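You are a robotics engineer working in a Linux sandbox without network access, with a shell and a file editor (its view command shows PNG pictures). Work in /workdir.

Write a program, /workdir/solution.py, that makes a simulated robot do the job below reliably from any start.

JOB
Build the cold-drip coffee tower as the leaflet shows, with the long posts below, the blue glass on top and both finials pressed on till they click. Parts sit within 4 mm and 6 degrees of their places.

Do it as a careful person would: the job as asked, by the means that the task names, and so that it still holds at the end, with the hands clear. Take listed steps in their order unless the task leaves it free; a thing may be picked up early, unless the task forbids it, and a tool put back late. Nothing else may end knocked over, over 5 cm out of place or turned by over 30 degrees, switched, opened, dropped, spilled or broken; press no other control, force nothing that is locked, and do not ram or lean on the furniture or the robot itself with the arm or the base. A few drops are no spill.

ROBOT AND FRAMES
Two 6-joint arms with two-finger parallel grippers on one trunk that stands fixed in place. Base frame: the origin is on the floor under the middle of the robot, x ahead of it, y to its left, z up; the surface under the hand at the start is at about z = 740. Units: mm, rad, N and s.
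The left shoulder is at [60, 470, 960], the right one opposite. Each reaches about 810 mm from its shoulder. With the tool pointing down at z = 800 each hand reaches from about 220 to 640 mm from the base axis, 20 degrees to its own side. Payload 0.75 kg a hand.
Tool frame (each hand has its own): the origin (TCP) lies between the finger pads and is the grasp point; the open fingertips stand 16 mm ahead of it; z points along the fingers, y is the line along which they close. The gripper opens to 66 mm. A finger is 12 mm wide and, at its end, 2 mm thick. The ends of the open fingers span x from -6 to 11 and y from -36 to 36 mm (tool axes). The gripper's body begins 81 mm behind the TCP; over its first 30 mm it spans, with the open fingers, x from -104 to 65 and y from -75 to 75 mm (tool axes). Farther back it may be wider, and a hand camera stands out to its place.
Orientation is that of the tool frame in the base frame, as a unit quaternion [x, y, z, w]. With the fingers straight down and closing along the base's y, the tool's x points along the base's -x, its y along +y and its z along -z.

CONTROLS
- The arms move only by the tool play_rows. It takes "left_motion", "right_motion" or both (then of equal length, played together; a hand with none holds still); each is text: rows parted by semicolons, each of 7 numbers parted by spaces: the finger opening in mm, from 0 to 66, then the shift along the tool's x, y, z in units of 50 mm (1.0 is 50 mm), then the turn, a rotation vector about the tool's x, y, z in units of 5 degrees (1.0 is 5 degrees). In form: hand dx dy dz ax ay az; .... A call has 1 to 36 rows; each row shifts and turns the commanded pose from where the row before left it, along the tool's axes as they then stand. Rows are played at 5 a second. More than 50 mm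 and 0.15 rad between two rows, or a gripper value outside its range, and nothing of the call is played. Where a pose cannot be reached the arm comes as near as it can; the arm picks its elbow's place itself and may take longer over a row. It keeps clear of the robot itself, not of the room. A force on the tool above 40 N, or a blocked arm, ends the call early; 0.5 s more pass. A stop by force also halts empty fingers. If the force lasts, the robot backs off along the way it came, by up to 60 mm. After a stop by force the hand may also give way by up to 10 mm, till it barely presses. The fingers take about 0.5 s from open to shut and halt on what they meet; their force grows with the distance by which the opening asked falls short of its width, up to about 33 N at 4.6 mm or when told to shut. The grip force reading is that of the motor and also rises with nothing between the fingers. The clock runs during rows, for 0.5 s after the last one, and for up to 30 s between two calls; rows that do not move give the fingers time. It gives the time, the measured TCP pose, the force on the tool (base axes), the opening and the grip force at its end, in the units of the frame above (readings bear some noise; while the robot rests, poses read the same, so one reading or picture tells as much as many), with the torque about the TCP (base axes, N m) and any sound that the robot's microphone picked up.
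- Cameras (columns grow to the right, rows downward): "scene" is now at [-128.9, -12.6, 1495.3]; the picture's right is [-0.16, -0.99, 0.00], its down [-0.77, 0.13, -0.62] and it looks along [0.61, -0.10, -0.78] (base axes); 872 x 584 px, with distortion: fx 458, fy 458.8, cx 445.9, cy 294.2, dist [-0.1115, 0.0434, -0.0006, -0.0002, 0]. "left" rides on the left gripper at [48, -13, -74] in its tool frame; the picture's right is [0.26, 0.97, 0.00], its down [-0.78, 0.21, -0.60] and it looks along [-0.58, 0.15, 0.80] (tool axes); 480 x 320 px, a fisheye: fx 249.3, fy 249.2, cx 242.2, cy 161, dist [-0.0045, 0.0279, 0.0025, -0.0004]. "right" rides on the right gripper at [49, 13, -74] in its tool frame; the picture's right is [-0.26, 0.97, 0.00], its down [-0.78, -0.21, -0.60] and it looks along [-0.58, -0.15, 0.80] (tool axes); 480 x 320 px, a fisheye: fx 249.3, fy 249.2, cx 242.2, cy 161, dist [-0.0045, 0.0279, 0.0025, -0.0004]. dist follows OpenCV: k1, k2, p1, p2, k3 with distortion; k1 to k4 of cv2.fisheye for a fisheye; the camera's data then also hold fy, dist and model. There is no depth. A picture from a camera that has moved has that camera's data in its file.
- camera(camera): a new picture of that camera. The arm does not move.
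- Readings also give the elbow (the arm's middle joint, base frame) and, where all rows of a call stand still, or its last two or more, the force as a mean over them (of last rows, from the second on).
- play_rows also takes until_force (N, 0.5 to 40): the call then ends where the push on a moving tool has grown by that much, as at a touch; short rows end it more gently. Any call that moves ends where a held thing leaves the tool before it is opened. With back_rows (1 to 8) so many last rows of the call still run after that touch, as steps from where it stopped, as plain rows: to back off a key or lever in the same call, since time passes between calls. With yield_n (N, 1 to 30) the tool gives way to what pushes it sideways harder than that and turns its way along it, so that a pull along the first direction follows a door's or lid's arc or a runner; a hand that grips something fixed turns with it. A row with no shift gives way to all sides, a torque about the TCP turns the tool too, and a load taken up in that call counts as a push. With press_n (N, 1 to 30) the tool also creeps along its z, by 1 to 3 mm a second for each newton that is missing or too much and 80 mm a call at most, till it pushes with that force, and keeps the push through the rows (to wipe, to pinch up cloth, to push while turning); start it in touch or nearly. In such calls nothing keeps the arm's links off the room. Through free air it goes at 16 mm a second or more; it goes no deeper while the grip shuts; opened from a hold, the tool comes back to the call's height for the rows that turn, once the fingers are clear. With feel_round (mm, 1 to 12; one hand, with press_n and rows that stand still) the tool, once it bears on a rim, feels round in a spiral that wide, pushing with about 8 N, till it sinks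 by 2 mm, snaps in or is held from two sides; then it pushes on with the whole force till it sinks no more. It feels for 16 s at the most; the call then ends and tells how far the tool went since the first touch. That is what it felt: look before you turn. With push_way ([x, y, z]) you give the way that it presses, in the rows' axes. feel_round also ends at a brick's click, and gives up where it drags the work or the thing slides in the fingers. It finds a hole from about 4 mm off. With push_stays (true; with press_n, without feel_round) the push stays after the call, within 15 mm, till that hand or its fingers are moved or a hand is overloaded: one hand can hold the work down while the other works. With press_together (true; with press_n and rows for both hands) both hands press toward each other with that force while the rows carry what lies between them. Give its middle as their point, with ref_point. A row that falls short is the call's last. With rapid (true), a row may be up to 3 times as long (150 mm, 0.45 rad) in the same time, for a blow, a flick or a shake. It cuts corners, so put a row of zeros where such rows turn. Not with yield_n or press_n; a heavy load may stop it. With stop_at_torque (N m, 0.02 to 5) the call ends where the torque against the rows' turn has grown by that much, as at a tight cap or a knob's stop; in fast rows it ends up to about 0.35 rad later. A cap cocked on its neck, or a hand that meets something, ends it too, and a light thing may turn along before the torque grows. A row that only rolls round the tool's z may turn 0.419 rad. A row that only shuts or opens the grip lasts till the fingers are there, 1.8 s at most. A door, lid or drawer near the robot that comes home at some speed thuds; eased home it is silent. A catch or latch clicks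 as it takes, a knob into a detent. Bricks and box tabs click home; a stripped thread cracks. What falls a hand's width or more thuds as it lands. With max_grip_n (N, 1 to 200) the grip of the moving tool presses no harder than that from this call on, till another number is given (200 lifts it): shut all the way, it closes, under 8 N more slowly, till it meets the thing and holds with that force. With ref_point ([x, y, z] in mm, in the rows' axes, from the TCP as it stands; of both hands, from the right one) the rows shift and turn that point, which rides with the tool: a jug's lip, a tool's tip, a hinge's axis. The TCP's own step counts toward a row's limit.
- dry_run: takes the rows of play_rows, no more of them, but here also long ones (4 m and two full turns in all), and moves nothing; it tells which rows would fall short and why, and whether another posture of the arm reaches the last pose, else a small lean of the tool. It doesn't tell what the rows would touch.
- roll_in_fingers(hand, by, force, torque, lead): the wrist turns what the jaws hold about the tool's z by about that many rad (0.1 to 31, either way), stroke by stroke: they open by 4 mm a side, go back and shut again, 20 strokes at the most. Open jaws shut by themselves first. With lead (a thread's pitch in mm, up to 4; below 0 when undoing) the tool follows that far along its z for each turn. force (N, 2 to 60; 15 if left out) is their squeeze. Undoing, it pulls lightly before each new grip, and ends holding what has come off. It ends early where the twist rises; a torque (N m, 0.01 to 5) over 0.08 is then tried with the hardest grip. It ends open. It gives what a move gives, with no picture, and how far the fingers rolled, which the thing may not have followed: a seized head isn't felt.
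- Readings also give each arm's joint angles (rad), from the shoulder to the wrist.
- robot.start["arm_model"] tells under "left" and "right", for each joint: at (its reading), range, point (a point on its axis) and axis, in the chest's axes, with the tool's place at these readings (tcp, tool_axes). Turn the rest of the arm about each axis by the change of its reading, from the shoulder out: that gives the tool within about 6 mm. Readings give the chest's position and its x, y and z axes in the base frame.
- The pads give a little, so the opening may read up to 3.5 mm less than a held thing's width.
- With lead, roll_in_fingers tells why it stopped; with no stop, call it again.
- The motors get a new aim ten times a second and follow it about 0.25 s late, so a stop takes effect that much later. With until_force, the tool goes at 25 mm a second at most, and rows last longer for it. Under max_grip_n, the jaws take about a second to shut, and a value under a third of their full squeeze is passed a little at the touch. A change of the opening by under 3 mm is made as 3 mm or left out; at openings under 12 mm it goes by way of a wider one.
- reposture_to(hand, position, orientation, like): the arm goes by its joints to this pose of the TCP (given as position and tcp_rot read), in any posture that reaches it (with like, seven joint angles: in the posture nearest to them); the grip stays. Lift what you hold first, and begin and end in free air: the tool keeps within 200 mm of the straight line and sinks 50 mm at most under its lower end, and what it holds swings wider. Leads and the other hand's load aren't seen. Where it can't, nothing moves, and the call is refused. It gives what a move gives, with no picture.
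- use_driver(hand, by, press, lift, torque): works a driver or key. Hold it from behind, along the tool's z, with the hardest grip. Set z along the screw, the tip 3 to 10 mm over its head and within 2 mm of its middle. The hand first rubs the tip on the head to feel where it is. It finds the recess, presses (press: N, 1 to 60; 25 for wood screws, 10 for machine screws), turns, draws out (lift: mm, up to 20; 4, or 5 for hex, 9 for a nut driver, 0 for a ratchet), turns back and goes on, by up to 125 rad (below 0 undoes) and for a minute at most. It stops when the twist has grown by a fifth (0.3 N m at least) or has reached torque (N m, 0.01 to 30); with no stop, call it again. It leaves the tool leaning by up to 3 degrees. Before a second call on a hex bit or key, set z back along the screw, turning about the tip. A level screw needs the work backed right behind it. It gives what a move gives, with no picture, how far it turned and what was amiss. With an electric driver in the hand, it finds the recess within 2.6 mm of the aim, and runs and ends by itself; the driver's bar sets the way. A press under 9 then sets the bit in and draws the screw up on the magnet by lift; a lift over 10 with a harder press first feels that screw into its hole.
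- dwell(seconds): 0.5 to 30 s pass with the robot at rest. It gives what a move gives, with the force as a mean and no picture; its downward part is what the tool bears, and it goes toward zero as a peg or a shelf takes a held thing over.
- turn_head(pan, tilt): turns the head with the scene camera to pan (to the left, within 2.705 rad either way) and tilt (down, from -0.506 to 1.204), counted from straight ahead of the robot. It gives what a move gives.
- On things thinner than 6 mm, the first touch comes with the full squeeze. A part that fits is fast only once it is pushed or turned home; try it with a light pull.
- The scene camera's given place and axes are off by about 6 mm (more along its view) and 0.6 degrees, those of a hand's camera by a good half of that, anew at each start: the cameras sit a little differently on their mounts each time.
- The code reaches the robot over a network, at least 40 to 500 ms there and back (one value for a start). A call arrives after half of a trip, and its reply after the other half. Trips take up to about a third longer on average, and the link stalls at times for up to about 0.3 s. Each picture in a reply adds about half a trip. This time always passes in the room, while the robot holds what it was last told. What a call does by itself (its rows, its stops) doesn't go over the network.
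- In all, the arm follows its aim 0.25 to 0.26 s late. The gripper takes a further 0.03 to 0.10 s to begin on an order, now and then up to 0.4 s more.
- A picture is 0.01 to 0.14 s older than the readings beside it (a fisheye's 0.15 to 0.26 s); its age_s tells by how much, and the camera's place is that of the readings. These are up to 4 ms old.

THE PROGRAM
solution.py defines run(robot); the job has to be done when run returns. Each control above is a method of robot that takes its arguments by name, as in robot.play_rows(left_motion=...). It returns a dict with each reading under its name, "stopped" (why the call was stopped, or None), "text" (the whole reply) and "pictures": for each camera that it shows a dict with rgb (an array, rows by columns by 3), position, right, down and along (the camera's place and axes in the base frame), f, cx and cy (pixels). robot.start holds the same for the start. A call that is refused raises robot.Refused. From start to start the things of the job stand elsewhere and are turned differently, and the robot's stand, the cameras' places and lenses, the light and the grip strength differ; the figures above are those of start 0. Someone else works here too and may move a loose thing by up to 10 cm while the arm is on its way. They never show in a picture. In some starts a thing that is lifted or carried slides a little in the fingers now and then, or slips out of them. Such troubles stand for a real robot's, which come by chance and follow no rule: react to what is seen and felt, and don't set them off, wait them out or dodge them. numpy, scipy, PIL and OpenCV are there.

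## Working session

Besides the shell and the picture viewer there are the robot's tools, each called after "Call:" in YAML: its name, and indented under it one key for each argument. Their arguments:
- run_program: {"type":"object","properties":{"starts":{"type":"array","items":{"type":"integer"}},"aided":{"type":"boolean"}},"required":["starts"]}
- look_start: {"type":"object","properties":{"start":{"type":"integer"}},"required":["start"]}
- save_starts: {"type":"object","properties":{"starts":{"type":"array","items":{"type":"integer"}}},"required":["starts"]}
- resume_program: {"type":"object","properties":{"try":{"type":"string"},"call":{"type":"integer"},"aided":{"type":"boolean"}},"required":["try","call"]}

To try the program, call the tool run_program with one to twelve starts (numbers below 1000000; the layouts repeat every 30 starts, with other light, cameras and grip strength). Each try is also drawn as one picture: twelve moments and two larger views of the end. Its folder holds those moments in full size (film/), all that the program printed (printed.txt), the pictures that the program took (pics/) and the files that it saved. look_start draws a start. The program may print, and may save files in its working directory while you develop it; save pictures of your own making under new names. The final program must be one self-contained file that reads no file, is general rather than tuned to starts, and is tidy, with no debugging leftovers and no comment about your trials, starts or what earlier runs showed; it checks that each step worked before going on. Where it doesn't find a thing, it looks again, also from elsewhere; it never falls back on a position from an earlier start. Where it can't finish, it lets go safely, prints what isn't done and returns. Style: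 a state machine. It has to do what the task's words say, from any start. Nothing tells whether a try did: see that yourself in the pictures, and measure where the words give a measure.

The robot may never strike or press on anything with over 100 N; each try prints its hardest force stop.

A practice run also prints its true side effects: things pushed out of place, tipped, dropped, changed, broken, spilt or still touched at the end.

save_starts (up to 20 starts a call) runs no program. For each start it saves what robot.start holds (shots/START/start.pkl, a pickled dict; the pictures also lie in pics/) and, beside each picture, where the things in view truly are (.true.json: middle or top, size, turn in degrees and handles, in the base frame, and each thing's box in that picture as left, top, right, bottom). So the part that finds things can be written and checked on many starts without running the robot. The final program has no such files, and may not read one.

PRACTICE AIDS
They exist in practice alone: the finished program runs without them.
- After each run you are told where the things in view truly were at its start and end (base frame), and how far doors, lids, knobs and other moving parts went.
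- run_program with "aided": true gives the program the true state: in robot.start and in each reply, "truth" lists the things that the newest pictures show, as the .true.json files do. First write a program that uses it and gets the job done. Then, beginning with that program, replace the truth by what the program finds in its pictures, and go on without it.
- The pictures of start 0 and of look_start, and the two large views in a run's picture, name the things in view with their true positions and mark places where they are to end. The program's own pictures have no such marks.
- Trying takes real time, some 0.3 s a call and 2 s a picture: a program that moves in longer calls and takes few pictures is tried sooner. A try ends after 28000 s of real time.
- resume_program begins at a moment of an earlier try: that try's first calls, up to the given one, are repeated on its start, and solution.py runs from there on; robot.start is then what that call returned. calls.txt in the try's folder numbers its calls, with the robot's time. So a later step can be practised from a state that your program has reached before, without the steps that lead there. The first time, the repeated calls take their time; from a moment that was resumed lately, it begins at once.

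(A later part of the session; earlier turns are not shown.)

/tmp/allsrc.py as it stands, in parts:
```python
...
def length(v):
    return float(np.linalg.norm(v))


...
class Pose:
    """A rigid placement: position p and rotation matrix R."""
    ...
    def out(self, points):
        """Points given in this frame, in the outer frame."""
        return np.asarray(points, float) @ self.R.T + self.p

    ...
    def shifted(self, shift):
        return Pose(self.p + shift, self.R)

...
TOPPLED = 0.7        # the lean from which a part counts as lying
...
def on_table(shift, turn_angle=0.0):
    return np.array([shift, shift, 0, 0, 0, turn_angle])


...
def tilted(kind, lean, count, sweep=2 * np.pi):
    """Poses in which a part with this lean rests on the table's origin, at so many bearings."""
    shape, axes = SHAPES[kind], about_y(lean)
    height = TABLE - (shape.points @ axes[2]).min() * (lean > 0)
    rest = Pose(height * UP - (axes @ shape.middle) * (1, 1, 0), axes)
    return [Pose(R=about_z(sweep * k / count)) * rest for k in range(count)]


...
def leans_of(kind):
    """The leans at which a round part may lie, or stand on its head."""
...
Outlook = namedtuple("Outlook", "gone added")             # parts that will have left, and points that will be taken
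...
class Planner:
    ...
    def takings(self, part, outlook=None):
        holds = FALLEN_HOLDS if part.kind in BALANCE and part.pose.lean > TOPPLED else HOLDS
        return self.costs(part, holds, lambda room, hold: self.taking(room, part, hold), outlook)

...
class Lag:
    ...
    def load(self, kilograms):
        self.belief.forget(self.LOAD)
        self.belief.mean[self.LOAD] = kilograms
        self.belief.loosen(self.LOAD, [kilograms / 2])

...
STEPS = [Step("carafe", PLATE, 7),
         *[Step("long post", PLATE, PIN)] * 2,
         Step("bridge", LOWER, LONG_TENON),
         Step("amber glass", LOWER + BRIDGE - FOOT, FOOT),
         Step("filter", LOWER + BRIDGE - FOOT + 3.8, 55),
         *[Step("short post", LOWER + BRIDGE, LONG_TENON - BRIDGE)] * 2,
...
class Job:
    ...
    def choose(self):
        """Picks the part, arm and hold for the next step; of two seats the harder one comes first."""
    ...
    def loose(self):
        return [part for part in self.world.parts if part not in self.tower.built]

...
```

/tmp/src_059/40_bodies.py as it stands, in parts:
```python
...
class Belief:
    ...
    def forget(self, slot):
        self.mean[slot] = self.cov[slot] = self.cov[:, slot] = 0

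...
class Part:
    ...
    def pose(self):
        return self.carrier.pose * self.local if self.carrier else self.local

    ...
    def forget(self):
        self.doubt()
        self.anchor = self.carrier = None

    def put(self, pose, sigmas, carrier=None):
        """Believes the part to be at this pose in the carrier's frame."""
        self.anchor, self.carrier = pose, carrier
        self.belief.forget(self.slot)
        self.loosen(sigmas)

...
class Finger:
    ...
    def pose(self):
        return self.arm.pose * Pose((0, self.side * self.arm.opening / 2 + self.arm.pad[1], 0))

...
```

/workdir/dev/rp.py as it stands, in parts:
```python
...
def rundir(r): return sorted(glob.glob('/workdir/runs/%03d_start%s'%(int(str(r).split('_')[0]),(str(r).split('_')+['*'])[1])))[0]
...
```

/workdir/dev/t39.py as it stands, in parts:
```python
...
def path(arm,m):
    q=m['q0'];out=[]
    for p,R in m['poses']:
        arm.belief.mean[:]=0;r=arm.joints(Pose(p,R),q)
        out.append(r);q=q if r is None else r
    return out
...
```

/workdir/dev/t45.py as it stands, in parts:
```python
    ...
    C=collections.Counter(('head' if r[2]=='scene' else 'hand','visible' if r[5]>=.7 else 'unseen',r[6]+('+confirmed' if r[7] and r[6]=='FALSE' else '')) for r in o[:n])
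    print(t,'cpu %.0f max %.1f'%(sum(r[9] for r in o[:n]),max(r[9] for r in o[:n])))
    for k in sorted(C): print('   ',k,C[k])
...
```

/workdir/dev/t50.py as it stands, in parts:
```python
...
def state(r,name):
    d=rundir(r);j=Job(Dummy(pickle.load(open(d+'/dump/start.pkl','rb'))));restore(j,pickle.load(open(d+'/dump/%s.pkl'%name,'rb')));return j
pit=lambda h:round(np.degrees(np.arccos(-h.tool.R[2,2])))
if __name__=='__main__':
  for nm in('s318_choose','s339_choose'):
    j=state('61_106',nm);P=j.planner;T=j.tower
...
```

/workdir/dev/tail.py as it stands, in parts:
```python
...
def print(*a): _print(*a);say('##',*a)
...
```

```bash
cd /workdir; sed -n '/def insert/,/def inspect/p' src/60_job*; grep -h -E "^APPROACH.*pitch (5[0-9]|[6-9][0-9]|1[0-9][0-9]) " runs/0[3-6]*/out.txt /dev/null -H | grep -v 061_start106 | sed -E 's/runs.//; s/.out.txt:APPROACH//; s/ t [0-9]+ real [0-9]+//' | cut -c1-150 | tail -70
```

```text
    def insert(self):
        """Tries the part a little way into its seat, and if it goes, all the way."""
        stages = [(self.entry() - 8, self.entry() - 3)] * (self.entry() > 10)
        for height, enough in stages + [(-1.3, 3.0)]:
            if not self.sink(height, enough) and not self.sink(height - 5, enough):
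                return self.withdraw
        return self.press if self.part.kind == "finial" else self.release

    def withdraw(self):
        """Lifts a part that has not gone in, for another try; after two the other hand watches from elsewhere."""
        self.tries += 1
        if self.tries % 4 == 0:
            raise Trouble(f"the {self.part.kind} does not go in")
        self.servos[self.arm].line(self.arm.pose.shifted(
            (self.entry() + HOVER - self.offset()[1]) * UP), stride=6, learn=False)
        self.jostle()
        if self.tries % 2 == 0:
            observer = self.world.other(self.arm)
            self.post(observer, observer.camera.pose.p)
        return self.align

    def press(self):
        """Presses the held finial down until it clicks, or slides in the fingers."""
        self.bear_down(self.arm.pose, (12, 19, 25, 31, 36))
        return self.release

    def release(self):
        self.let_go(self.tower.place(self.side) * self.spin, COCKED if self.part.kind == "carafe" else SEATED,
                    self.world.base)
        self.tries = 0
        return self.inspect if self.tower.fast(self.part) else self.tamp

    def tamp(self):
        """Presses a finial that has not clicked with the ends of both fingers, each time a little elsewhere."""
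        part, arm, servo = self.part, self.arm, self.servos[self.arm]
        if self.find_near(part, arm.camera, ASTRAY) < AGREES or not self.tower.seats(part, self.side):
            return self.inspect
        axes, servo.grip = arm.pose.R, STRADDLE
        nail = NAIL + (1.2 * ((self.tries + 1) % 3 - 1), arm.pad[1], 0)
        for rise in (12, 0):
            touch = Pose(part.pose.out(part.shape.high * UP) - axes @ nail, axes)
            servo.line(touch.shifted(rise * UP), stride=3 + 0.6 * rise, learn=rise > 0, still=2)
            for watcher in self.world.arms * (rise > 0):
                self.look(watcher.camera)
        self.bear_down(touch, (10, 18, 25, 31, 37, 43))
        self.let_go(part.local, SEATED, self.world.base)
        self.tries += 1
        return self.inspect if self.tower.fast(part) or self.tries == 6 else self.tamp

    def inspect(self):
047_start51 [9] call 258 finial right pitch 55 w 21 side 1 stop None at [ 346.  -107.9  740. ]
047_start51 [11] call 316 blue glass right pitch 55 w 58 side 0 stop None at [ 524.6 -376.4  740. ]
047_start51 [12] call 341 lid right pitch 55 w 17 side 0 stop None at [341.1  36.6 740. ]
047_start52 [2] call 66 long post left pitch 50 w 19 side -1 stop None at [522.9 147.2 749.7]
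047_start52 [7] call 195 short post left pitch 60 w 19 side -1 stop None at [524.9  97.3 749.7]
047_start59 [1] call 41 long post left pitch 60 w 19 side -1 stop None at [530.8 238.5 749.7]
049_start60 [11] call 360 blue glass right pitch 50 w 58 side 0 stop None at [ 503.4 -550.7  740. ]
049_start61 [0] call 19 carafe right pitch 50 w 60 side 0 stop None at [ 615.2 -278.9  740. ]
049_start61 [5] call 141 filter right pitch 55 w 13 side 0 stop None at [ 447.7 -327.4  740. ]
049_start61 [11] call 300 blue glass right pitch 65 w 58 side 0 stop None at [587.2 -88.8 740. ]
049_start63 [1] call 59 long post left pitch 50 w 19 side -1 stop None at [650.8 262.4 749.7]
049_start63 [6] call 209 short post left pitch 55 w 19 side -1 stop None at [607.4 172.  749.8]
049_start64 [1] call 41 long post right pitch 55 w 19 side -1 stop None at [430.6 160.5 749.7]
049_start67 [1] call 44 long post left pitch 50 w 19 side 1 stop None at [557.5 236.  749.7]
049_start67 [6] call 177 short post left pitch 55 w 19 side 1 stop None at [541.2 137.7 749.8]
049_start67 [9] call 269 finial right pitch 55 w 21 side 1 stop None at [ 455.3 -232.2  740. ]
049_start67 [12] call 354 lid right pitch 50 w 17 side 0 stop None at [ 541.8 -368.9  740. ]
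049_start68 [6] call 177 short post left pitch 55 w 19 side -1 stop None at [472.4 134.3 749.8]
049_start69 [2] call 86 long post left pitch 50 w 19 side -1 stop None at [717.8 162.9 749.7]
049_start69 [7] call 240 short post left pitch 60 w 19 side -1 stop None at [655.5  84.4 749.9]
049_start69 [9] call 308 finial right pitch 50 w 21 side 1 stop None at [340.6 -61.6 740. ]
049_start69 [12] call 395 lid right pitch 55 w 17 side 0 stop None at [ 618.9 -419.1  740. ]
049_start73 [1] call 44 long post right pitch 50 w 19 side 1 stop None at [539.6  65.5 749.7]
056_start77 [11] call 341 blue glass right pitch 55 w 58 side 0 stop None at [ 571.9 -247.   740. ]
056_start77 [11] call 345 blue glass right pitch 55 w 58 side 0 stop None at [ 572. -247.  740.]
056_start78 [11] call 333 blue glass right pitch 55 w 58 side 0 stop None at [ 562.4 -225.8  740. ]
056_start80 [1] call 39 long post left pitch 55 w 19 side -1 stop None at [491.  167.2 749.7]
056_start80 [5] call 154 filter right pitch 75 w 13 side 0 stop [ 550. -240.  740.] at [ 432.7 -296.5  757.5]
056_start80 [6] call 196 short post left pitch 60 w 19 side -1 stop None at [524.1  72.6 749.8]
056_start80 [9] call 277 finial right pitch 50 w 21 side -1 stop None at [ 455.8 -200.4  740. ]
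056_start80 [11] call 345 blue glass right pitch 50 w 58 side 0 stop None at [ 492.2 -412.2  740. ]
057_start77 [11] call 341 blue glass right pitch 55 w 58 side 0 stop None at [ 571.9 -247.   740. ]
058_start87 [4] call 136 amber glass right pitch 60 w 55 side 0 stop None at [ 574.2 -209.6  740. ]
058_start87 [11] call 335 blue glass right pitch 75 w 58 side 0 stop None at [622.5  13.9 740. ]
058_start88 [9] call 257 finial right pitch 50 w 21 side 1 stop None at [ 479.3 -244.5  740. ]
058_start89 [1] call 45 long post left pitch 60 w 19 side -1 stop None at [525.8 233.9 749.7]
058_start90 [11] call 350 blue glass right pitch 50 w 58 side 0 stop None at [ 518.8 -535.4  740. ]
058_start91 [0] call 21 carafe right pitch 50 w 60 side 0 stop None at [ 625.  -271.7  740. ]
058_start91 [5] call 168 filter right pitch 55 w 13 side 0 stop None at [ 454.2 -321.9  740. ]
058_start91 [11] call 343 blue glass right pitch 65 w 58 side 0 stop None at [592.9 -82.8 740. ]
060_start93 [1] call 73 long post left pitch 50 w 19 side -1 stop None at [657.2 256.9 749.7]
060_start93 [6] call 211 short post left pitch 55 w 19 side -1 stop None at [613.6 166.7 749.8]
060_start98 [6] call 190 short post left pitch 55 w 19 side -1 stop None at [478.  140.6 749.8]
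061_start104 [10] call 281 finial right pitch 50 w 21 side 1 stop None at [ 480.4 -213.8  740. ]
061_start105 [0] call 19 short post right pitch 50 w 19 side None stop [ 550. -490.  740.] at [629.1 -40.3 749.7]
061_start105 [1] call 62 long post right pitch 50 w 19 side -1 stop None at [633.1   9.4 749.7]
061_start107 [5] call 174 filter right pitch 50 w 13 side 0 stop None at [ 364.4 -228.   740. ]
061_start107 [11] call 354 blue glass right pitch 55 w 58 side 0 stop None at [ 572.2 -252.   740. ]
061_start108 [11] call 372 blue glass right pitch 55 w 58 side 0 stop None at [ 572.  -238.2  740. ]
061_start109 [6] call 186 short post left pitch 55 w 19 side -1 stop None at [521.4 227.5 749.8]
061_start109 [9] call 266 finial left pitch 50 w 21 side -1 stop None at [362.3  93.1 740. ]
061_start109 [11] call 328 blue glass right pitch 50 w 58 side 0 stop None at [ 488.3 -293.3  740. ]
061_start109 [12] call 358 lid right pitch 50 w 17 side 0 stop None at [ 368.4 -165.5  740. ]
061_start110 [1] call 43 long post left pitch 55 w 19 side -1 stop None at [492.3 178.7 749.7]
061_start110 [6] call 177 short post right pitch 50 w 19 side -1 stop None at [528.1  85.6 749.8]
061_start110 [9] call 323 finial right pitch 50 w 21 side -1 stop None at [ 461.2 -188.8  740. ]
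061_start110 [11] call 399 blue glass right pitch 50 w 58 side 0 stop None at [ 499.4 -400.1  740. ]
061_start111 [1] call 43 long post left pitch 55 w 19 side -1 stop None at [519.6 271.6 749.7]
061_start111 [5] call 188 filter right pitch 50 w 13 side 0 stop None at [ 305.4 -123.1  740. ]
061_start111 [6] call 217 short post left pitch 60 w 19 side -1 stop None at [535.9 172.1 749.8]
061_start111 [9] call 310 finial right pitch 55 w 21 side -1 stop None at [354.7 -91.7 740. ]
061_start111 [11] call 372 blue glass right pitch 55 w 58 side 0 stop None at [ 537.2 -357.6  740. ]
061_start111 [12] call 402 lid right pitch 55 w 17 side 0 stop None at [347.5  52.5 740. ]
061_start112 [2] call 71 long post left pitch 50 w 19 side -1 stop None at [528.5 142.2 749.7]
061_start112 [7] call 207 short post left pitch 60 w 19 side -1 stop None at [531.2  92.2 749.8]
061_start113 [7] call 202 short post left pitch 55 w 19 side -1 stop None at [580.2  35.5 749.9]
061_start113 [9] call 290 finial left pitch 55 w 21 side -1 stop None at [237.2 245.5 740. ]
061_start113 [10] call 319 finial right pitch 50 w 21 side 1 stop [ 540. -330.  740.] at [ 340.3 -323.1  750. ]
061_start128 [6] call 182 short post left pitch 55 w 19 side -1 stop None at [474.5 132.3 749.8]
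061_start158 [6] call 220 short post left pitch 55 w 19 side -1 stop None at [480.1 142.7 749.8]
```

```bash
cd /workdir; grep -E "^APPROACH.*stop \[" runs/0[3-6]*/out.txt | grep -v 061_start106 | sed -E 's/runs.//; s/.out.txt:APPROACH//; s/ t [0-9]+ real [0-9]+//' | cut -c1-150 | tail -60; grep -l "left the tool\|left the fingers" runs/0[4-6]*/printed.txt | wc -l; ls -d runs/0[4-6]* | wc -l; grep -n "PAD\b\|NAIL" src/* | head
```

```text
041_start28 [4] call 141 amber glass right pitch 65 w 55 side 0 stop [ 440. -440.  740.] at [ 444.3 -201.   767.7]
045_start18 [4] call 186 amber glass right pitch 55 w 55 side 0 stop [370.  20. 740.] at [213.9 -93.5 769. ]
045_start18 [4] call 196 amber glass right pitch 55 w 55 side 0 stop [370.  20. 740.] at [213.9 -93.5 769.1]
045_start18 [4] call 206 amber glass right pitch 60 w 55 side 0 stop [370.  20. 740.] at [213.9 -93.5 769.2]
045_start18 [4] call 216 amber glass right pitch 60 w 55 side 0 stop [370.  20. 740.] at [213.9 -93.5 769.2]
045_start18 [4] call 226 amber glass right pitch 65 w 55 side 0 stop [370.  20. 740.] at [213.9 -93.5 769.1]
045_start18 [4] call 236 amber glass right pitch 65 w 55 side 0 stop [370.  20. 740.] at [213.9 -93.6 769.1]
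045_start18 [4] call 249 amber glass right pitch 70 w 55 side 0 stop [370.  20. 740.] at [213.1 -93.5 769.1]
045_start18 [4] call 259 amber glass right pitch 70 w 55 side 0 stop [370.  20. 740.] at [213.1 -93.5 769.1]
045_start18 [4] call 269 amber glass right pitch 55 w 55 side 0 stop [370.  20. 740.] at [213.1 -93.5 769.2]
045_start18 [4] call 279 amber glass right pitch 60 w 55 side 0 stop [370.  20. 740.] at [213.1 -93.5 769.2]
045_start18 [4] call 289 amber glass right pitch 65 w 55 side 0 stop [370.  20. 740.] at [213.1 -93.5 769.2]
045_start18 [4] call 299 amber glass right pitch 50 w 55 side 0 stop [ 270. -110.  740.] at [213.1 -93.5 769.2]
045_start18 [4] call 309 amber glass right pitch 50 w 55 side 0 stop [ 270. -110.  740.] at [213.1 -93.5 769.2]
045_start18 [4] call 319 amber glass right pitch 70 w 55 side 0 stop [370.  20. 740.] at [213.1 -93.5 769.2]
046_start18 [4] call 186 amber glass right pitch 75 w 55 side 0 stop [370.  20. 740.] at [214.  -93.2 769.3]
047_start32 [2] call 66 long post left pitch 30 w 19 side -1 stop [ 310. -100.  740.] at [535.6 155.1 749.7]
047_start33 [0] call 19 blue glass right pitch 30 w 58 side None stop [270. 100. 740.] at [ 596.4 -168.6  740. ]
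047_start38 [8] call 270 bridge left pitch 30 w 12 side 0 stop [320.  50. 740.] at [597.7  67.1 740. ]
047_start38 [10] call 346 finial right pitch 130 w 21 side 1 stop [ 546.  -440.4  749.7] at [483.7 -71.3 786.6]
047_start46 [8] call 235 bridge left pitch 0 w 28 side 0 stop [270.  60. 740.] at [436.7 202.2 740. ]
047_start46 [12] call 379 lid right pitch 140 w 59 side 0 stop [ 568.4 -465.2  767.9] at [ 460.3 -202.5  761. ]
047_start48 [8] call 227 bridge left pitch 0 w 12 side 0 stop [570. 480. 740.] at [236.7 235.9 740. ]
047_start52 [10] call 274 finial left pitch 30 w 21 side -1 stop [320.   0. 740.] at [592.4  35.1 740. ]
049_start60 [2] call 66 long post left pitch 20 w 19 side -1 stop [420. -30. 740.] at [533.2 222.4 749.7]
049_start60 [7] call 219 short post left pitch 20 w 19 side -1 stop [260.   0. 740.] at [529.5 122.7 749.8]
049_start62 [2] call 70 long post left pitch 30 w 19 side -1 stop [ 300. -100.  740.] at [530.3 152.4 749.7]
049_start63 [0] call 19 blue glass right pitch 30 w 58 side None stop [270.  90. 740.] at [ 599.5 -175.8  740. ]
049_start64 [8] call 225 bridge left pitch 15 w 28 side 0 stop [270.   0. 740.] at [629.4 149.2 740. ]
049_start64 [10] call 311 finial left pitch 0 w 21 side -1 stop [320.  60. 740.] at [303.9 235.7 740. ]
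049_start66 [0] call 19 amber glass right pitch 30 w 55 side None stop [ 610. -420.  740.] at [ 655.8 -163.9  740. ]
049_start66 [1] call 58 long post left pitch 30 w 19 side -1 stop [400. -30. 740.] at [587.6 217.5 749.7]
049_start66 [6] call 217 short post left pitch 30 w 19 side -1 stop [320. -60. 740.] at [615.4 121.4 749.7]
049_start66 [8] call 284 bridge left pitch 0 w 28 side 0 stop [270.   0. 740.] at [470.2 126.  740. ]
049_start67 [8] call 227 bridge left pitch 0 w 28 side 0 stop [360.  50. 740.] at [404.4 197.  740. ]
049_start68 [8] call 228 bridge left pitch 30 w 12 side 0 stop [320.  50. 740.] at [600.3  60.  740. ]
049_start69 [1] call 41 long post left pitch 40 w 19 side 1 stop [420. -70. 740.] at [687.3 123.3 749.7]
049_start69 [6] call 194 short post left pitch 40 w 19 side 1 stop [ 300. -150.  740.] at [623.   46.3 749.9]
049_start69 [8] call 266 bridge left pitch 15 w 28 side 0 stop [400. 100. 740.] at [494.6 115.7 740. ]
049_start70 [1] call 41 long post left pitch 30 w 19 side 1 stop [290. -30. 740.] at [611.9 157.7 749.7]
049_start70 [2] call 83 long post left pitch 30 w 19 side -1 stop [290. -30. 740.] at [640.6 198.5 749.7]
049_start70 [7] call 234 short post left pitch 20 w 19 side -1 stop [350.  60. 740.] at [583.8 117.3 749.8]
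049_start70 [8] call 277 bridge left pitch 15 w 28 side 0 stop [360.   0. 740.] at [401.1 260.8 740. ]
049_start70 [8] call 294 bridge left pitch 15 w 28 side 0 stop [360.   0. 740.] at [417.  204.9 740. ]
049_start73 [2] call 131 long post left pitch 30 w 19 side -1 stop [360. -90. 740.] at [553.3 114.4 749.7]
049_start73 [8] call 300 bridge left pitch 15 w 12 side 0 stop [350. -10. 740.] at [223.5 123.2 740. ]
050_start73 [2] call 104 long post left pitch 30 w 19 side -1 stop [360. -90. 740.] at [553.3 114.2 749.6]
056_start80 [5] call 154 filter right pitch 75 w 13 side 0 stop [ 550. -240.  740.] at [ 432.7 -296.5  757.5]
058_start86 [2] call 86 long post left pitch 30 w 19 side -1 stop [380. -30. 740.] at [588.   91.8 749.7]
058_start87 [0] call 21 carafe right pitch 30 w 60 side 0 stop [380. 110. 740.] at [ 647.3 -112.7  740. ]
058_start90 [2] call 68 long post left pitch 20 w 19 side -1 stop [370.  20. 740.] at [539.9 238.  749.7]
058_start90 [7] call 217 short post left pitch 20 w 19 side -1 stop [320.   0. 740.] at [537.1 138.  749.8]
060_start93 [0] call 19 blue glass right pitch 30 w 58 side None stop [270.  90. 740.] at [ 605.8 -181.7  740. ]
060_start98 [8] call 244 bridge left pitch 30 w 12 side 0 stop [320.  60. 740.] at [606.3  67.4 740. ]
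061_start105 [0] call 19 short post right pitch 50 w 19 side None stop [ 550. -490.  740.] at [629.1 -40.3 749.7]
061_start105 [8] call 256 bridge left pitch 15 w 28 side 0 stop [270.  20. 740.] at [482.1 154.2 740. ]
061_start113 [8] call 227 bridge left pitch 15 w 28 side 0 stop [270.  70. 740.] at [400.4 125.2 740. ]
061_start113 [10] call 319 finial right pitch 50 w 21 side 1 stop [ 540. -330.  740.] at [ 340.3 -323.1  750. ]
061_start128 [8] call 236 bridge left pitch 30 w 12 side 0 stop [320.  50. 740.] at [601.5  57.7 740. ]
061_start158 [8] call 274 bridge left pitch 30 w 12 side 0 stop [320.  60. 740.] at [608.3  70.4 740. ]
14
100
src/40_bodies.py:71:        pivot = PAD - self.local.p if isinstance(self.carrier, Arm) else np.zeros(3)
src/40_bodies.py:141:PAD = np.array([2.5, 0.0, 6.0])       # middle of the pads in the tool frame
src/40_bodies.py:142:NAIL = np.array([9.6, 0.0, 15.3])     # the corner of the fingers' ends that is lowest when the hand leans
src/40_bodies.py:243:        return PAD + (0, self.belief.mean[self.jaw][0], 0)
src/50_plan.py:45:        self.tool = Pose(np.asarray(point) - axes @ (PAD + shy * UP), axes)
src/60_job.py:340:        nail = NAIL + (1.2 * ((self.tries + 1) % 3 - 1), arm.pad[1], 0)
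```

```bash
cd /workdir/dev; export OMP_NUM_THREADS=1; sed -n '/^PAD/,/^class Arm/p' ../src/40_bodies.py; cat > t51.py <<'E'
from t50 import *
j=state('61_106','s339_choose');P=j.planner;T=j.tower
part=[p for p in j.loose() if p.kind=='finial'][0]
print(np.degrees(leans_of('finial')))
for other in j.loose():
    if other is not part: other.forget()
for spot in [(330,-200),(340,-323),(450,-330),(550,-324)]:
    print(spot)
    for k,rest in enumerate(tilted('finial',leans_of('finial')[0],12)):
        part.put(rest.shifted((*spot,0)),on_table(1,.01))
        tk=P.takings(part)
        print('   top',rest.R[:2,2].round(1),' '.join('%s%d:%.0f'%(a.name[0],pit(h),c) for (a,h),c in sorted(tk.items(),key=lambda e:(e[0][0].name,pit(e[0][1])))))
j=state('61_113','s319_choose');P=j.planner
part=[p for p in j.loose() if p.kind=='finial'][0];print(part.pose.p,part.pose.R[:,2],np.degrees(part.pose.lean))
E
python3 t51.py
```

```text
PAD = np.array([2.5, 0.0, 6.0])       # middle of the pads in the tool frame
NAIL = np.array([9.6, 0.0, 15.3])     # the corner of the fingers' ends that is lowest when the hand leans
WIDE = 66.0
UPPER_ARM = np.array([59.55, 0.0, 300.0])
FOREARM, HAND = 300.0, 199.7
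LIMITS = np.array([[-3.0, -1.75, 0.42, -3.0, -1.75, -3.0], [3.0, 1.2, 2.9, 3.0, 2.1, 3.0]])
SLOP = np.full(6, 0.0007)
TURN_LEVER = np.array([1, 1, 1, 500, 500, 500])       # weighs the turn of a twist against its shift

# Balls that cover the hand (x, y, z, radius in the tool frame), and a finger from its pad outward.
HAND_BALLS = np.array([(0, 0, -122, 38), (0, 0, -160, 36), (0, 0, -200, 44), (-87, 0, -122, 33), (-50, 0, -135, 24),
                       (55, 13, -84, 14), (38, 13, -92, 12)]
                      + [(x, y, -92, 20) for x in (-12, 19) for y in (-60, -30, 0, 30, 60)], float)
FINGER_BALLS = np.array([(3.4, 1, 11, 5), (2.5, 4, 1, 8.5), (1, 7, -12, 12.5), (6, 13, -30, 14), (-10, 10, -30, 12),
                         (15, 16, -50, 16), (-12, 15, -52, 18), (0, 18, -70, 22)], float)
LINK_RADII = np.array([50, 40, 38, 42, 55, 42, 36, 40, 46], float)


class Arm:
[ 87.2 180. ]
(330, -200)
   top [1. 0.] 
   top [0.9 0.5] 
   top [0.5 0.9] 
   top [0. 1.] 
   top [-0.5  0.9] 
   top [-0.9  0.5] 
   top [-1.  0.] 
   top [-0.9 -0.5] 
   top [-0.5 -0.9] 
   top [-0. -1.] 
   top [ 0.5 -0.9] 
   top [ 0.9 -0.5] 
(340, -323)
   top [1. 0.] 
   top [0.9 0.5] 
   top [0.5 0.9] 
   top [0. 1.] 
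   top [-0.5  0.9] 
   top [-0.9  0.5] 
   top [-1.  0.] 
   top [-0.9 -0.5] 
   top [-0.5 -0.9] 
   top [-0. -1.] 
   top [ 0.5 -0.9] 
   top [ 0.9 -0.5] 
(450, -330)
   top [1. 0.] 
   top [0.9 0.5] 
   top [0.5 0.9] 
   top [0. 1.] 
   top [-0.5  0.9] 
   top [-0.9  0.5] 
   top [-1.  0.] 
   top [-0.9 -0.5] 
   top [-0.5 -0.9] 
   top [-0. -1.] 
   top [ 0.5 -0.9] 
   top [ 0.9 -0.5] 
(550, -324)
   top [1. 0.] 
   top [0.9 0.5] 
   top [0.5 0.9] 
   top [0. 1.] 
   top [-0.5  0.9] 
   top [-0.9  0.5] 
   top [-1.  0.] 
   top [-0.9 -0.5] 
   top [-0.5 -0.9] 
   top [-0. -1.] 
   top [ 0.5 -0.9] 
   top [ 0.9 -0.5] 
[ 340.3 -323.1  750. ] [ 0.5 -0.8  0.1] 86.67790696801106
```

```bash
cd /workdir/dev; export OMP_NUM_THREADS=1; sed -n '/^class Part/,/^PAD/p' ../src/40_bodies.py | head -90; sed -n '/^class Pose/,/^def /p' ../src/10_math.py
```

```text
class Part:
    """A part whose pose is kept relative to its carrier: another part, an arm, or nothing (the table)."""

    def __init__(self, kind, belief):
        self.kind, self.shape, self.belief = kind, SHAPES[kind], belief
        self.slot = belief.slot(np.zeros(6))
        self.anchor = self.carrier = None
        self.doubted = True          # a hand's camera has yet to see it where it is believed to be
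        self.trace = np.array([225.0, -60.0, TABLE])        # where it was last surely seen, or the deck would hide it

    @property
    def known(self):
        return self.anchor is not None and (self.carrier is None or self.carrier.known)

    @property
    def local(self):
        return self.anchor.nudged(self.belief.mean[self.slot])

    @property
    def pose(self):
        return self.carrier.pose * self.local if self.carrier else self.local

    @property
    def middle(self):
        return self.pose.out(self.shape.middle)

    def doubt(self):
        if not self.doubted:
            self.doubted, self.trace = True, np.r_[self.middle[:2], TABLE]

    def forget(self):
        self.doubt()
        self.anchor = self.carrier = None

    def put(self, pose, sigmas, carrier=None):
        """Believes the part to be at this pose in the carrier's frame."""
        self.anchor, self.carrier = pose, carrier
        self.belief.forget(self.slot)
        self.loosen(sigmas)

    def loosen(self, sigmas):
        """Allows for a shift and turn along the carrier's axes; a held part turns about the pads."""
        pivot = PAD - self.local.p if isinstance(self.carrier, Arm) else np.zeros(3)
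        self.belief.loosen(self.slot, sigmas, lever(pivot))

    def motion(self):
        """How the part moves with each number of the belief."""
        if not self.carrier:
            return self.belief.columns(self.slot, lever(self.pose.p))
        return self.carrier.motion() + self.belief.columns(self.slot, lever(self.pose.p, self.carrier.pose.R))


class Finger:
    kind = "finger"

    def __init__(self, arm, side):
        self.arm, self.side, self.shape, self.slot = arm, side, FINGERS[side], None

    @property
    def pose(self):
        return self.arm.pose * Pose((0, self.side * self.arm.opening / 2 + self.arm.pad[1], 0))

    def motion(self):
        return self.arm.motion() + self.arm.belief.columns(self.arm.jaw, np.r_[self.arm.pose.R[:, 1], 0, 0, 0][:, None])


class HeadCamera:
    name = "scene"

    def __init__(self, belief):
        self.belief = belief
        self.slot = belief.slot([4, 4, 7, 0.008, 0.008, 0.008])
        self.given = self.white = None

    def register(self, view):
        self.given = view.given

    @property
    def pose(self):
        return self.given * Pose().nudged(self.belief.mean[self.slot])

    def motion(self):
        return self.belief.columns(self.slot, lever(self.pose.p, self.given.R))


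class HandCamera:
    def __init__(self, arm, picture):
        self.arm, self.name, self.belief, self.slot = arm, arm.name, arm.belief, arm.slot
        self.mount = arm.ideal(arm.q)[0].inverse() * View(picture).given
        self.error = self.belief.slot([3.2, 3.2, 3.2, 0.005, 0.005, 0.005])
class Pose:
    """A rigid placement: position p and rotation matrix R."""

    def __init__(self, p=(0, 0, 0), R=None):
        self.p = np.array(p, float)
        self.R = np.eye(3) if R is None else np.array(R, float)

    def __mul__(self, other):
        return Pose(self.R @ other.p + self.p, self.R @ other.R)

    def inverse(self):
        return Pose(-self.R.T @ self.p, self.R.T)

    def out(self, points):
        """Points given in this frame, in the outer frame."""
        return np.asarray(points, float) @ self.R.T + self.p

    def into(self, points):
        """Points given in the outer frame, in this frame."""
        return (np.asarray(points, float) - self.p) @ self.R

    def shifted(self, shift):
        return Pose(self.p + shift, self.R)

    def nudged(self, twist):
        """Shifted by twist[:3] and turned about its own origin by twist[3:], in the outer axes."""
        return Pose(self.p + twist[:3], turn(twist[3:]) @ self.R)

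    def twist_to(self, other):
        return np.r_[other.p - self.p, turn_vector(other.R @ self.R.T)]

    @property
    def lean(self):
        return float(np.arccos(np.clip(self.R[2, 2], -1, 1)))
```

```bash
cd /workdir/dev; export OMP_NUM_THREADS=1; grep -n "floor" ../src/45_world.py; sed -i 's/    if other is not part: other.forget()/    if other is not part and other.kind!="base": other.forget()/' t51.py; python3 t51.py
```

```text
81:    def floor(self):
[ 87.2 180. ]
(330, -200)
   top [1. 0.] 
   top [0.9 0.5] 
   top [0.5 0.9] 
   top [0. 1.] 
   top [-0.5  0.9] 
   top [-0.9  0.5] 
   top [-1.  0.] 
   top [-0.9 -0.5] 
   top [-0.5 -0.9] 
   top [-0. -1.] 
   top [ 0.5 -0.9] 
   top [ 0.9 -0.5] 
(340, -323)
   top [1. 0.] 
   top [0.9 0.5] 
   top [0.5 0.9] 
   top [0. 1.] 
   top [-0.5  0.9] 
   top [-0.9  0.5] 
   top [-1.  0.] 
   top [-0.9 -0.5] 
   top [-0.5 -0.9] 
   top [-0. -1.] 
   top [ 0.5 -0.9] 
   top [ 0.9 -0.5] 
(450, -330)
   top [1. 0.] 
   top [0.9 0.5] 
   top [0.5 0.9] 
   top [0. 1.] 
   top [-0.5  0.9] 
   top [-0.9  0.5] 
   top [-1.  0.] 
   top [-0.9 -0.5] 
   top [-0.5 -0.9] 
   top [-0. -1.] 
   top [ 0.5 -0.9] 
   top [ 0.9 -0.5] 
(550, -324)
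   top [1. 0.] 
   top [0.9 0.5] 
   top [0.5 0.9] 
   top [0. 1.] 
   top [-0.5  0.9] 
   top [-0.9  0.5] 
   top [-1.  0.] 
   top [-0.9 -0.5] 
   top [-0.5 -0.9] 
   top [-0. -1.] 
   top [ 0.5 -0.9] 
   top [ 0.9 -0.5] 
[ 340.3 -323.1  750. ] [ 0.5 -0.8  0.1] 86.67790696801106
```

```bash
cd /workdir/dev; export OMP_NUM_THREADS=1; sed -n 78,90p ../src/45_world.py; cat > t52.py <<'E'
from t50 import *
j=state('61_106','s339_choose');P=j.planner;T=j.tower
part=[p for p in j.loose() if p.kind=='finial'][0]
print(part.pose.p,part.pose.R,j.world.floor)
rest=tilted('finial',leans_of('finial')[0],12)[7].shifted((550,-324,0));print(rest.p,rest.R)
part.put(rest,on_table(1,.01));print(part.pose.p,j.world.floor,len(P.takings(part)))
E
python3 t52.py
```

```text
        return [part for part in self.parts if part.doubted]

    @property
    def floor(self):
        """How low the arms may go: while parts are missing, they keep above them."""
        return TABLE + (170 if self.bare_table is None else 85 if self.missing else 0)

    def read(self, reply, moved):
        for arm in self.arms:
            arm.read(reply)
        self.belief.forget(moved.slop)
        self.belief.loosen(moved.slop, SLOP)
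        self.belief.loosen(moved.offsets, 0.2 * SLOP)
[ 550.6 -325.2  749.7] [[-0.1  0.5 -0.9]
 [ 0.1 -0.9 -0.5]
 [-1.  -0.1  0. ]] 740.0
[ 560.4 -318.   749.7] [[-0.   0.5 -0.9]
 [-0.  -0.9 -0.5]
 [-1.   0.   0. ]]
[ 560.4 -318.   749.7] 740.0 8
```

```bash
cd /workdir/dev; export OMP_NUM_THREADS=1; cat > t51.py <<'E'
from t50 import *
j=state('61_106','s339_choose');P=j.planner;T=j.tower
part=[p for p in j.loose() if p.kind=='finial'][0]
O=Outlook([p for p in j.loose() if p is not part and p.kind!='base'],np.zeros((0,3)))
for spot in [(330,-200),(340,-323),(450,-330),(550,-324),(300,-450)]:
    print(spot)
    for k,rest in enumerate(tilted('finial',leans_of('finial')[0],12)):
        part.put(rest.shifted((*spot,0)),on_table(1,.01))
        tk=P.takings(part,O)
        print('   top',rest.R[:2,2].round(1),' '.join('%s%d:%.0f'%(a.name[0],pit(h),c) for (a,h),c in sorted(tk.items(),key=lambda e:(e[0][0].name,pit(e[0][1]))) if pit(h)<100))
E
python3 t51.py
```

```text
(330, -200)
   top [1. 0.] r45:1 r50:1 r55:1 r60:1 r65:1 r70:1 r75:2 r80:2 r85:2 r90:3 r95:3
   top [0.9 0.5] r45:12 r50:1 r55:1 r60:1 r65:1 r70:1 r75:2 r80:2 r85:2 r90:2 r95:3
   top [0.5 0.9] r50:15 r55:15 r60:15 r65:8 r70:3 r75:2 r80:2 r85:2 r90:3 r95:3
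   top [0. 1.] l45:7 r45:0 r50:1 r55:1 r60:1 r65:1 r70:1 r75:2 r80:2 r85:2 r90:3 r95:3
   top [-0.5  0.9] l45:6 r45:1 r50:1 r55:1 r60:1 r65:1 r70:2 r75:2 r80:2 r85:3 r90:3 r95:4
   top [-0.9  0.5] r60:19 r65:3 r70:2 r75:2 r80:3 r85:3 r90:4 r95:4
   top [-1.  0.] r75:3 r80:3 r85:4 r90:4 r95:5
   top [-0.9 -0.5] r60:22 r65:15 r70:5 r75:4 r80:4 r85:5 r90:5 r95:6
   top [-0.5 -0.9] r45:4 r50:4 r55:4 r60:5 r65:5 r70:4 r75:4 r80:4 r85:5 r90:5 r95:6
   top [-0. -1.] r45:3 r50:3 r55:3 r60:3 r65:3 r70:3 r75:3 r80:3 r85:4 r90:4 r95:5
   top [ 0.5 -0.9] r45:1 r50:2 r55:2 r60:2 r65:2 r70:2 r75:2 r80:3 r85:3 r90:4 r95:4
   top [ 0.9 -0.5] r45:1 r50:1 r55:1 r60:1 r65:1 r70:2 r75:2 r80:2 r85:3 r90:3 r95:4
(340, -323)
   top [1. 0.] r45:0 r50:1 r55:1 r60:1 r65:1 r70:1 r75:2 r80:2 r85:2 r90:3 r95:3
   top [0.9 0.5] r45:0 r50:0 r55:1 r60:1 r65:1 r70:1 r75:2 r80:2 r85:2 r90:3 r95:4
   top [0.5 0.9] r45:0 r50:0 r55:1 r60:1 r65:1 r70:1 r75:2 r80:2 r85:2 r90:3 r95:4
   top [0. 1.] r45:1 r50:1 r55:1 r60:1 r65:1 r70:1 r75:2 r80:2 r85:3 r90:3 r95:4
   top [-0.5  0.9] r45:1 r50:1 r55:1 r60:1 r65:1 r70:2 r75:2 r80:2 r85:3 r90:4 r95:4
   top [-0.9  0.5] r60:8 r65:2 r70:2 r75:3 r80:3 r85:4 r90:4 r95:5
   top [-1.  0.] r70:5 r75:4 r80:4 r85:4 r90:5 r95:5
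   top [-0.9 -0.5] r60:10 r65:7 r70:11 r75:7 r80:5 r85:5 r90:6 r95:6
   top [-0.5 -0.9] r45:5 r50:5 r55:5 r60:3 r65:3 r70:3 r75:3 r80:4 r85:4 r90:5 r95:5
   top [-0. -1.] r45:2 r50:2 r55:2 r60:2 r65:2 r70:2 r75:3 r80:3 r85:3 r90:4 r95:5
   top [ 0.5 -0.9] r45:1 r50:1 r55:1 r60:1 r65:2 r70:2 r75:2 r80:2 r85:3 r90:3 r95:4
   top [ 0.9 -0.5] r45:1 r50:1 r55:1 r60:1 r65:1 r70:2 r75:2 r80:2 r85:2 r90:3 r95:4
(450, -330)
   top [1. 0.] r45:1 r50:1 r55:1 r60:1 r65:1 r70:1 r75:2 r80:2 r85:2 r90:3 r95:3
   top [0.9 0.5] r45:2 r50:1 r55:1 r60:1 r65:1 r70:1 r75:2 r80:2 r85:2 r90:3 r95:3
   top [0.5 0.9] r45:0 r50:1 r55:1 r60:1 r65:1 r70:1 r75:2 r80:2 r85:2 r90:3 r95:3
   top [0. 1.] r45:1 r50:1 r55:1 r60:1 r65:1 r70:2 r75:2 r80:2 r85:3 r90:3 r95:4
   top [-0.5  0.9] r45:1 r50:1 r55:1 r60:1 r65:2 r70:2 r75:2 r80:3 r85:3 r90:4 r95:4
   top [-0.9  0.5] r45:2 r50:2 r55:2 r60:2 r65:2 r70:2 r75:3 r80:3 r85:4 r90:4 r95:5
   top [-1.  0.] r45:4 r50:4 r55:5 r60:4 r65:4 r70:4 r75:4 r80:4 r85:5 r90:5 r95:6
   top [-0.9 -0.5] r45:4 r50:4 r55:4 r60:6 r65:5 r70:4 r75:4 r80:5 r85:5 r90:5 r95:6
   top [-0.5 -0.9] r45:3 r50:3 r55:3 r60:3 r65:3 r70:3 r75:3 r80:4 r85:4 r90:5 r95:5
   top [-0. -1.] r45:2 r50:2 r55:2 r60:2 r65:2 r70:2 r75:2 r80:3 r85:3 r90:4 r95:4
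   top [ 0.5 -0.9] r45:1 r50:1 r55:1 r60:1 r65:2 r70:2 r75:2 r80:2 r85:3 r90:3 r95:4
   top [ 0.9 -0.5] r45:1 r50:1 r55:1 r60:1 r65:1 r70:1 r75:2 r80:2 r85:2 r90:3 r95:3
(550, -324)
   top [1. 0.] r65:12 r70:2 r75:2 r80:2 r85:2 r90:3 r95:3
   top [0.9 0.5] r65:11 r70:2 r75:2 r80:2 r85:2 r90:3 r95:3
   top [0.5 0.9] r55:7 r60:2 r65:1 r70:2 r75:2 r80:2 r85:2 r90:3 r95:3
   top [0. 1.] r45:1 r50:1 r55:1 r60:1 r65:1 r70:2 r75:2 r80:2 r85:3 r90:3 r95:4
   top [-0.5  0.9] r45:1 r50:1 r55:1 r60:2 r65:2 r70:2 r75:2 r80:3 r85:3 r90:4 r95:4
   top [-0.9  0.5] r45:2 r50:2 r55:2 r60:2 r65:2 r70:3 r75:3 r80:4 r85:4 r90:4 r95:5
   top [-1.  0.] r45:4 r50:5 r55:4 r60:3 r65:3 r70:4 r75:4 r80:5 r85:5 r90:5 r95:6
   top [-0.9 -0.5] r45:4 r50:4 r55:4 r60:4 r65:3 r70:4 r75:4 r80:5 r85:5 r90:5 r95:6
   top [-0.5 -0.9] r45:2 r50:2 r55:2 r60:2 r65:3 r70:3 r75:3 r80:4 r85:4 r90:4 r95:5
   top [-0. -1.] r45:1 r50:2 r55:2 r60:2 r65:2 r70:2 r75:3 r80:3 r85:3 r90:4 r95:4
   top [ 0.5 -0.9] r45:1 r50:1 r55:1 r60:1 r65:2 r70:2 r75:2 r80:2 r85:3 r90:3 r95:4
   top [ 0.9 -0.5] r55:7 r60:2 r65:2 r70:2 r75:2 r80:2 r85:2 r90:3 r95:3
(300, -450)
   top [1. 0.] r45:0 r50:0 r55:1 r60:1 r65:1 r70:1 r75:2 r80:2 r85:2 r90:3 r95:6
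   top [0.9 0.5] r45:0 r50:0 r55:1 r60:1 r65:1 r70:1 r75:2 r80:2 r85:2 r90:3 r95:4
   top [0.5 0.9] r45:0 r50:1 r55:1 r60:1 r65:1 r70:1 r75:2 r80:2 r85:3 r90:3 r95:4
   top [0. 1.] r45:1 r50:1 r55:1 r60:1 r65:1 r70:2 r75:2 r80:2 r85:3 r90:4 r95:4
   top [-0.5  0.9] r45:5 r50:3 r55:2 r60:2 r65:2 r70:2 r75:2 r80:3 r85:3 r90:4 r95:5
   top [-0.9  0.5] r75:10 r80:4 r85:4 r90:5 r95:5
   top [-1.  0.] r85:6 r90:5 r95:6
   top [-0.9 -0.5] r80:4 r85:4 r90:5 r95:5
   top [-0.5 -0.9] r45:6 r50:4 r55:3 r60:2 r65:2 r70:3 r75:3 r80:3 r85:4 r90:4 r95:5
   top [-0. -1.] r45:1 r50:1 r55:1 r60:2 r65:2 r70:2 r75:2 r80:3 r85:3 r90:4 r95:4
   top [ 0.5 -0.9] r45:1 r50:1 r55:1 r60:1 r65:1 r70:2 r75:2 r80:2 r85:3 r90:3 r95:4
   top [ 0.9 -0.5] r45:0 r50:1 r55:1 r60:1 r65:1 r70:1 r75:2 r80:2 r85:2 r90:3 r95:4
```

```bash
cd /workdir/dev; export OMP_NUM_THREADS=1; cat ed.py; grep -n "TOPPLED =" ../src/*; cat > t53.py <<'E'
from t50 import *
# chain test: a fallen part at random places; count stops until a direct plan
kinds=sys.argv[1].split(',');N=int(sys.argv[2]);rng=np.random.default_rng(int(sys.argv[3]) if len(sys.argv)>3 else 0)
runs=[os.path.basename(d) for d in sorted(glob.glob('/workdir/runs/061_start*'))]
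for n in range(N):
    kind=kinds[n%len(kinds)];r='61_'+runs[rng.integers(len(runs))].split('start')[1];d=rundir(r)
    C=[]
    for f in sorted(glob.glob(d+'/dump/s*_choose.pkl')):
        S=pickle.load(open(f,'rb'))
        if len(S['built'])<len(STEPS) and STEPS[len(S['built'])].kind==kind: C.append(os.path.basename(f)[:-4])
    j=state(r,C[rng.integers(min(2,len(C)))]);w=j.world
    parts=[p for p in j.loose() if p.kind==kind];part=parts[0]
    others=cKDTree(np.vstack([w.backdrop]+[o.pose.out(o.shape.skin) for o in w.parts if o.known and o is not part]))
    for _ in range(200):
        c=part.pose.p if rng.random()<.6 else w.base.pose.p
        spot=np.r_[c[:2]+rng.normal(size=2)*70,0];L=leans_of(kind);lean=L[rng.integers(len(L))] if rng.random()<.5 else L[0]
        rest=tilted(kind,lean,36)[rng.integers(36)].shifted(spot)
        if others.query(rest.out(part.shape.skin))[0].min()>5 and spot[0]>230 and length(spot[:2]-w.base.pose.p[:2])>75 and cKDTree(w.bare_table).query(spot+(0,0,740))[0]<60: break
    part.put(rest,on_table(1,.01));out=[];t0=time.process_time()
    j.loose0=j.loose;j.loose=lambda:[p for p in j.loose0() if p.kind!=kind or p is part]
    for step in range(7):
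        try: j.choose()
        except Trouble as e: out.append('TROUBLE');break
        out.append('%s%s%d'%('' if j.part is part else '('+j.part.kind+')',j.arm.name[0],pit(j.hold))+('' if not j.stop else '>%d'%np.degrees(j.stop.lean)))
        if not j.stop: break
        st=j.stop
        if j.part.kind=='lid' and st.lean<TOPPLED+.05: st=Pose((*st.p[:2],740))
        j.part.put(st,on_table(1,.01))
    else: out.append('LOOP')
    print(r,kind,rest.p.round(),round(np.degrees(rest.lean)),rest.R[:2,2].round(1),' '.join(out),'cpu %.0f'%(time.process_time()-t0),flush=True)
E
cp -r ../src /tmp/src_061
(SRC=/tmp/src_061 TAG=o timeout 560 python3 t53.py finial 24 1 > /tmp/a1.txt 2>&1 &) ; SRC=/tmp/src_061 TAG=p timeout 560 python3 t53.py "lid,filter,amber glass,blue glass,short post,long post,carafe" 28 2 > /tmp/a2.txt 2>&1; sleep 5; cat /tmp/a1.txt /tmp/a2.txt
```

```text
def sub(p,a,b,n=1):
    p='/workdir/'+p;s=open(p).read(); assert s.count(a)>=1,(p,a); open(p,'w').write(s.replace(a,b) if n==0 else s.replace(a,b,n))
def between(p,a,b,new):
    p='/workdir/'+p;s=open(p).read();i=s.index(a);j=s.index(b,i) if b else len(s);open(p,'w').write(s[:i]+new+s[j:])
M,SH,PA,V,B,W,P,D,J=('src/%s.py'%n for n in '10_math 20_shapes 25_parts 30_view 40_bodies 45_world 50_plan 55_drive 60_job'.split())
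../src/45_world.py:9:TOPPLED = 0.7        # the lean from which a part counts as lying
61_109 finial [541. -75. 764.] 180 [-0.  0.] r140>87 r85>87 r55>0 l20 cpu 29
61_107 finial [362.  90. 750.] 87 [ 0.5 -0.9] l95>87 l50>0 r30 cpu 17
61_110 finial [ 304. -206.  750.] 87 [-1.   0.2] r85>87 r55>0 r20 cpu 14
61_109 finial [385.   4. 764.] 180 [-0. -0.] r140>87 r85>87 r55>0 r55 cpu 74
61_105 finial [ 542. -304.  750.] 87 [ 0.9 -0.3] r90>87 r55>0 r50 cpu 27
61_108 finial [409.  -6. 750.] 87 [ 0.5 -0.9] r45>0 l20 cpu 7
61_110 finial [ 302. -244.  750.] 87 [0.9 0.3] r50>0 r20 cpu 5
61_112 finial [648.  -6. 764.] 180 [0. 0.] TROUBLE cpu 1
61_128 finial [303. -59. 764.] 180 [-0.  0.] r140>87 r75>87 r55>0 r20 cpu 28
61_128 lid [ 232. -523.  770.] 180 [0. 0.] r140>139 r95>41 r20 cpu 31
61_113 filter [ 497. -239.  758.] 99 [-0.2 -1. ] r55>0 r20 cpu 6
61_107 amber glass [ 422. -389.  798.] 180 [0. 0.] r130>70 r50>0 l40 cpu 16
61_111 blue glass [ 560. -329.  820.] 180 [ 0. -0.] r130>90 r50>0 r55 cpu 10
61_106 short post [ 412. -118.  750.] 90 [-0.9  0.3] r65>0 l30 cpu 10
61_128 long post [636. 225. 750.] 90 [-0.8 -0.6] l85>0 r20 cpu 7
61_128 carafe [ 403. -339.  769.] 89 [0. 1.] r50>0 r10 cpu 6
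61_113 lid [ 319. -250.  770.] 180 [0. 0.] r140>139 r100>41 r20 cpu 51
61_104 filter [370. -34. 758.] 99 [ 0.6 -0.8] r60>0 l20 cpu 7
61_105 amber glass [ 392. -448.  768.] 90 [1. 0.] r55>0 r20 cpu 3
61_107 blue glass [667.   3. 769.] 90 [-0.5 -0.9] r40>0 l40 cpu 5
61_158 short post [374.  98. 750.] 90 [ 0.2 -1. ] l110>90 l65>0 r20 cpu 13
61_111 long post [ 526. -164.  750.] 90 [0.9 0.3] r100>90 r65>0 r30 cpu 11
61_112 carafe [ 471. -421.  769.] 89 [ 0.9 -0.3] r60>0 r20 cpu 6
61_113 lid [633. -28. 770.] 180 [ 0. -0.] TROUBLE cpu 1
61_111 filter [ 374. -182.  758.] 99 [-0.9  0.5] r80>0 r50 cpu 8
61_112 amber glass [ 396. -497.  768.] 90 [0.2 1. ] r50>0 r20 cpu 4
Traceback (most recent call last):
  File "/workdir/dev/t53.py", line 11, in <module>
    j=state(r,C[rng.integers(min(2,len(C)))]);w=j.world
                ~~~~~~~~~~~~^^^^^^^^^^^^^^^
  File "numpy/random/_generator.pyx", line 677, in numpy.random._generator.Generator.integers
  File "numpy/random/_bounded_integers.pyx", line 1334, in numpy.random._bounded_integers._rand_int64
ValueError: high <= 0
```

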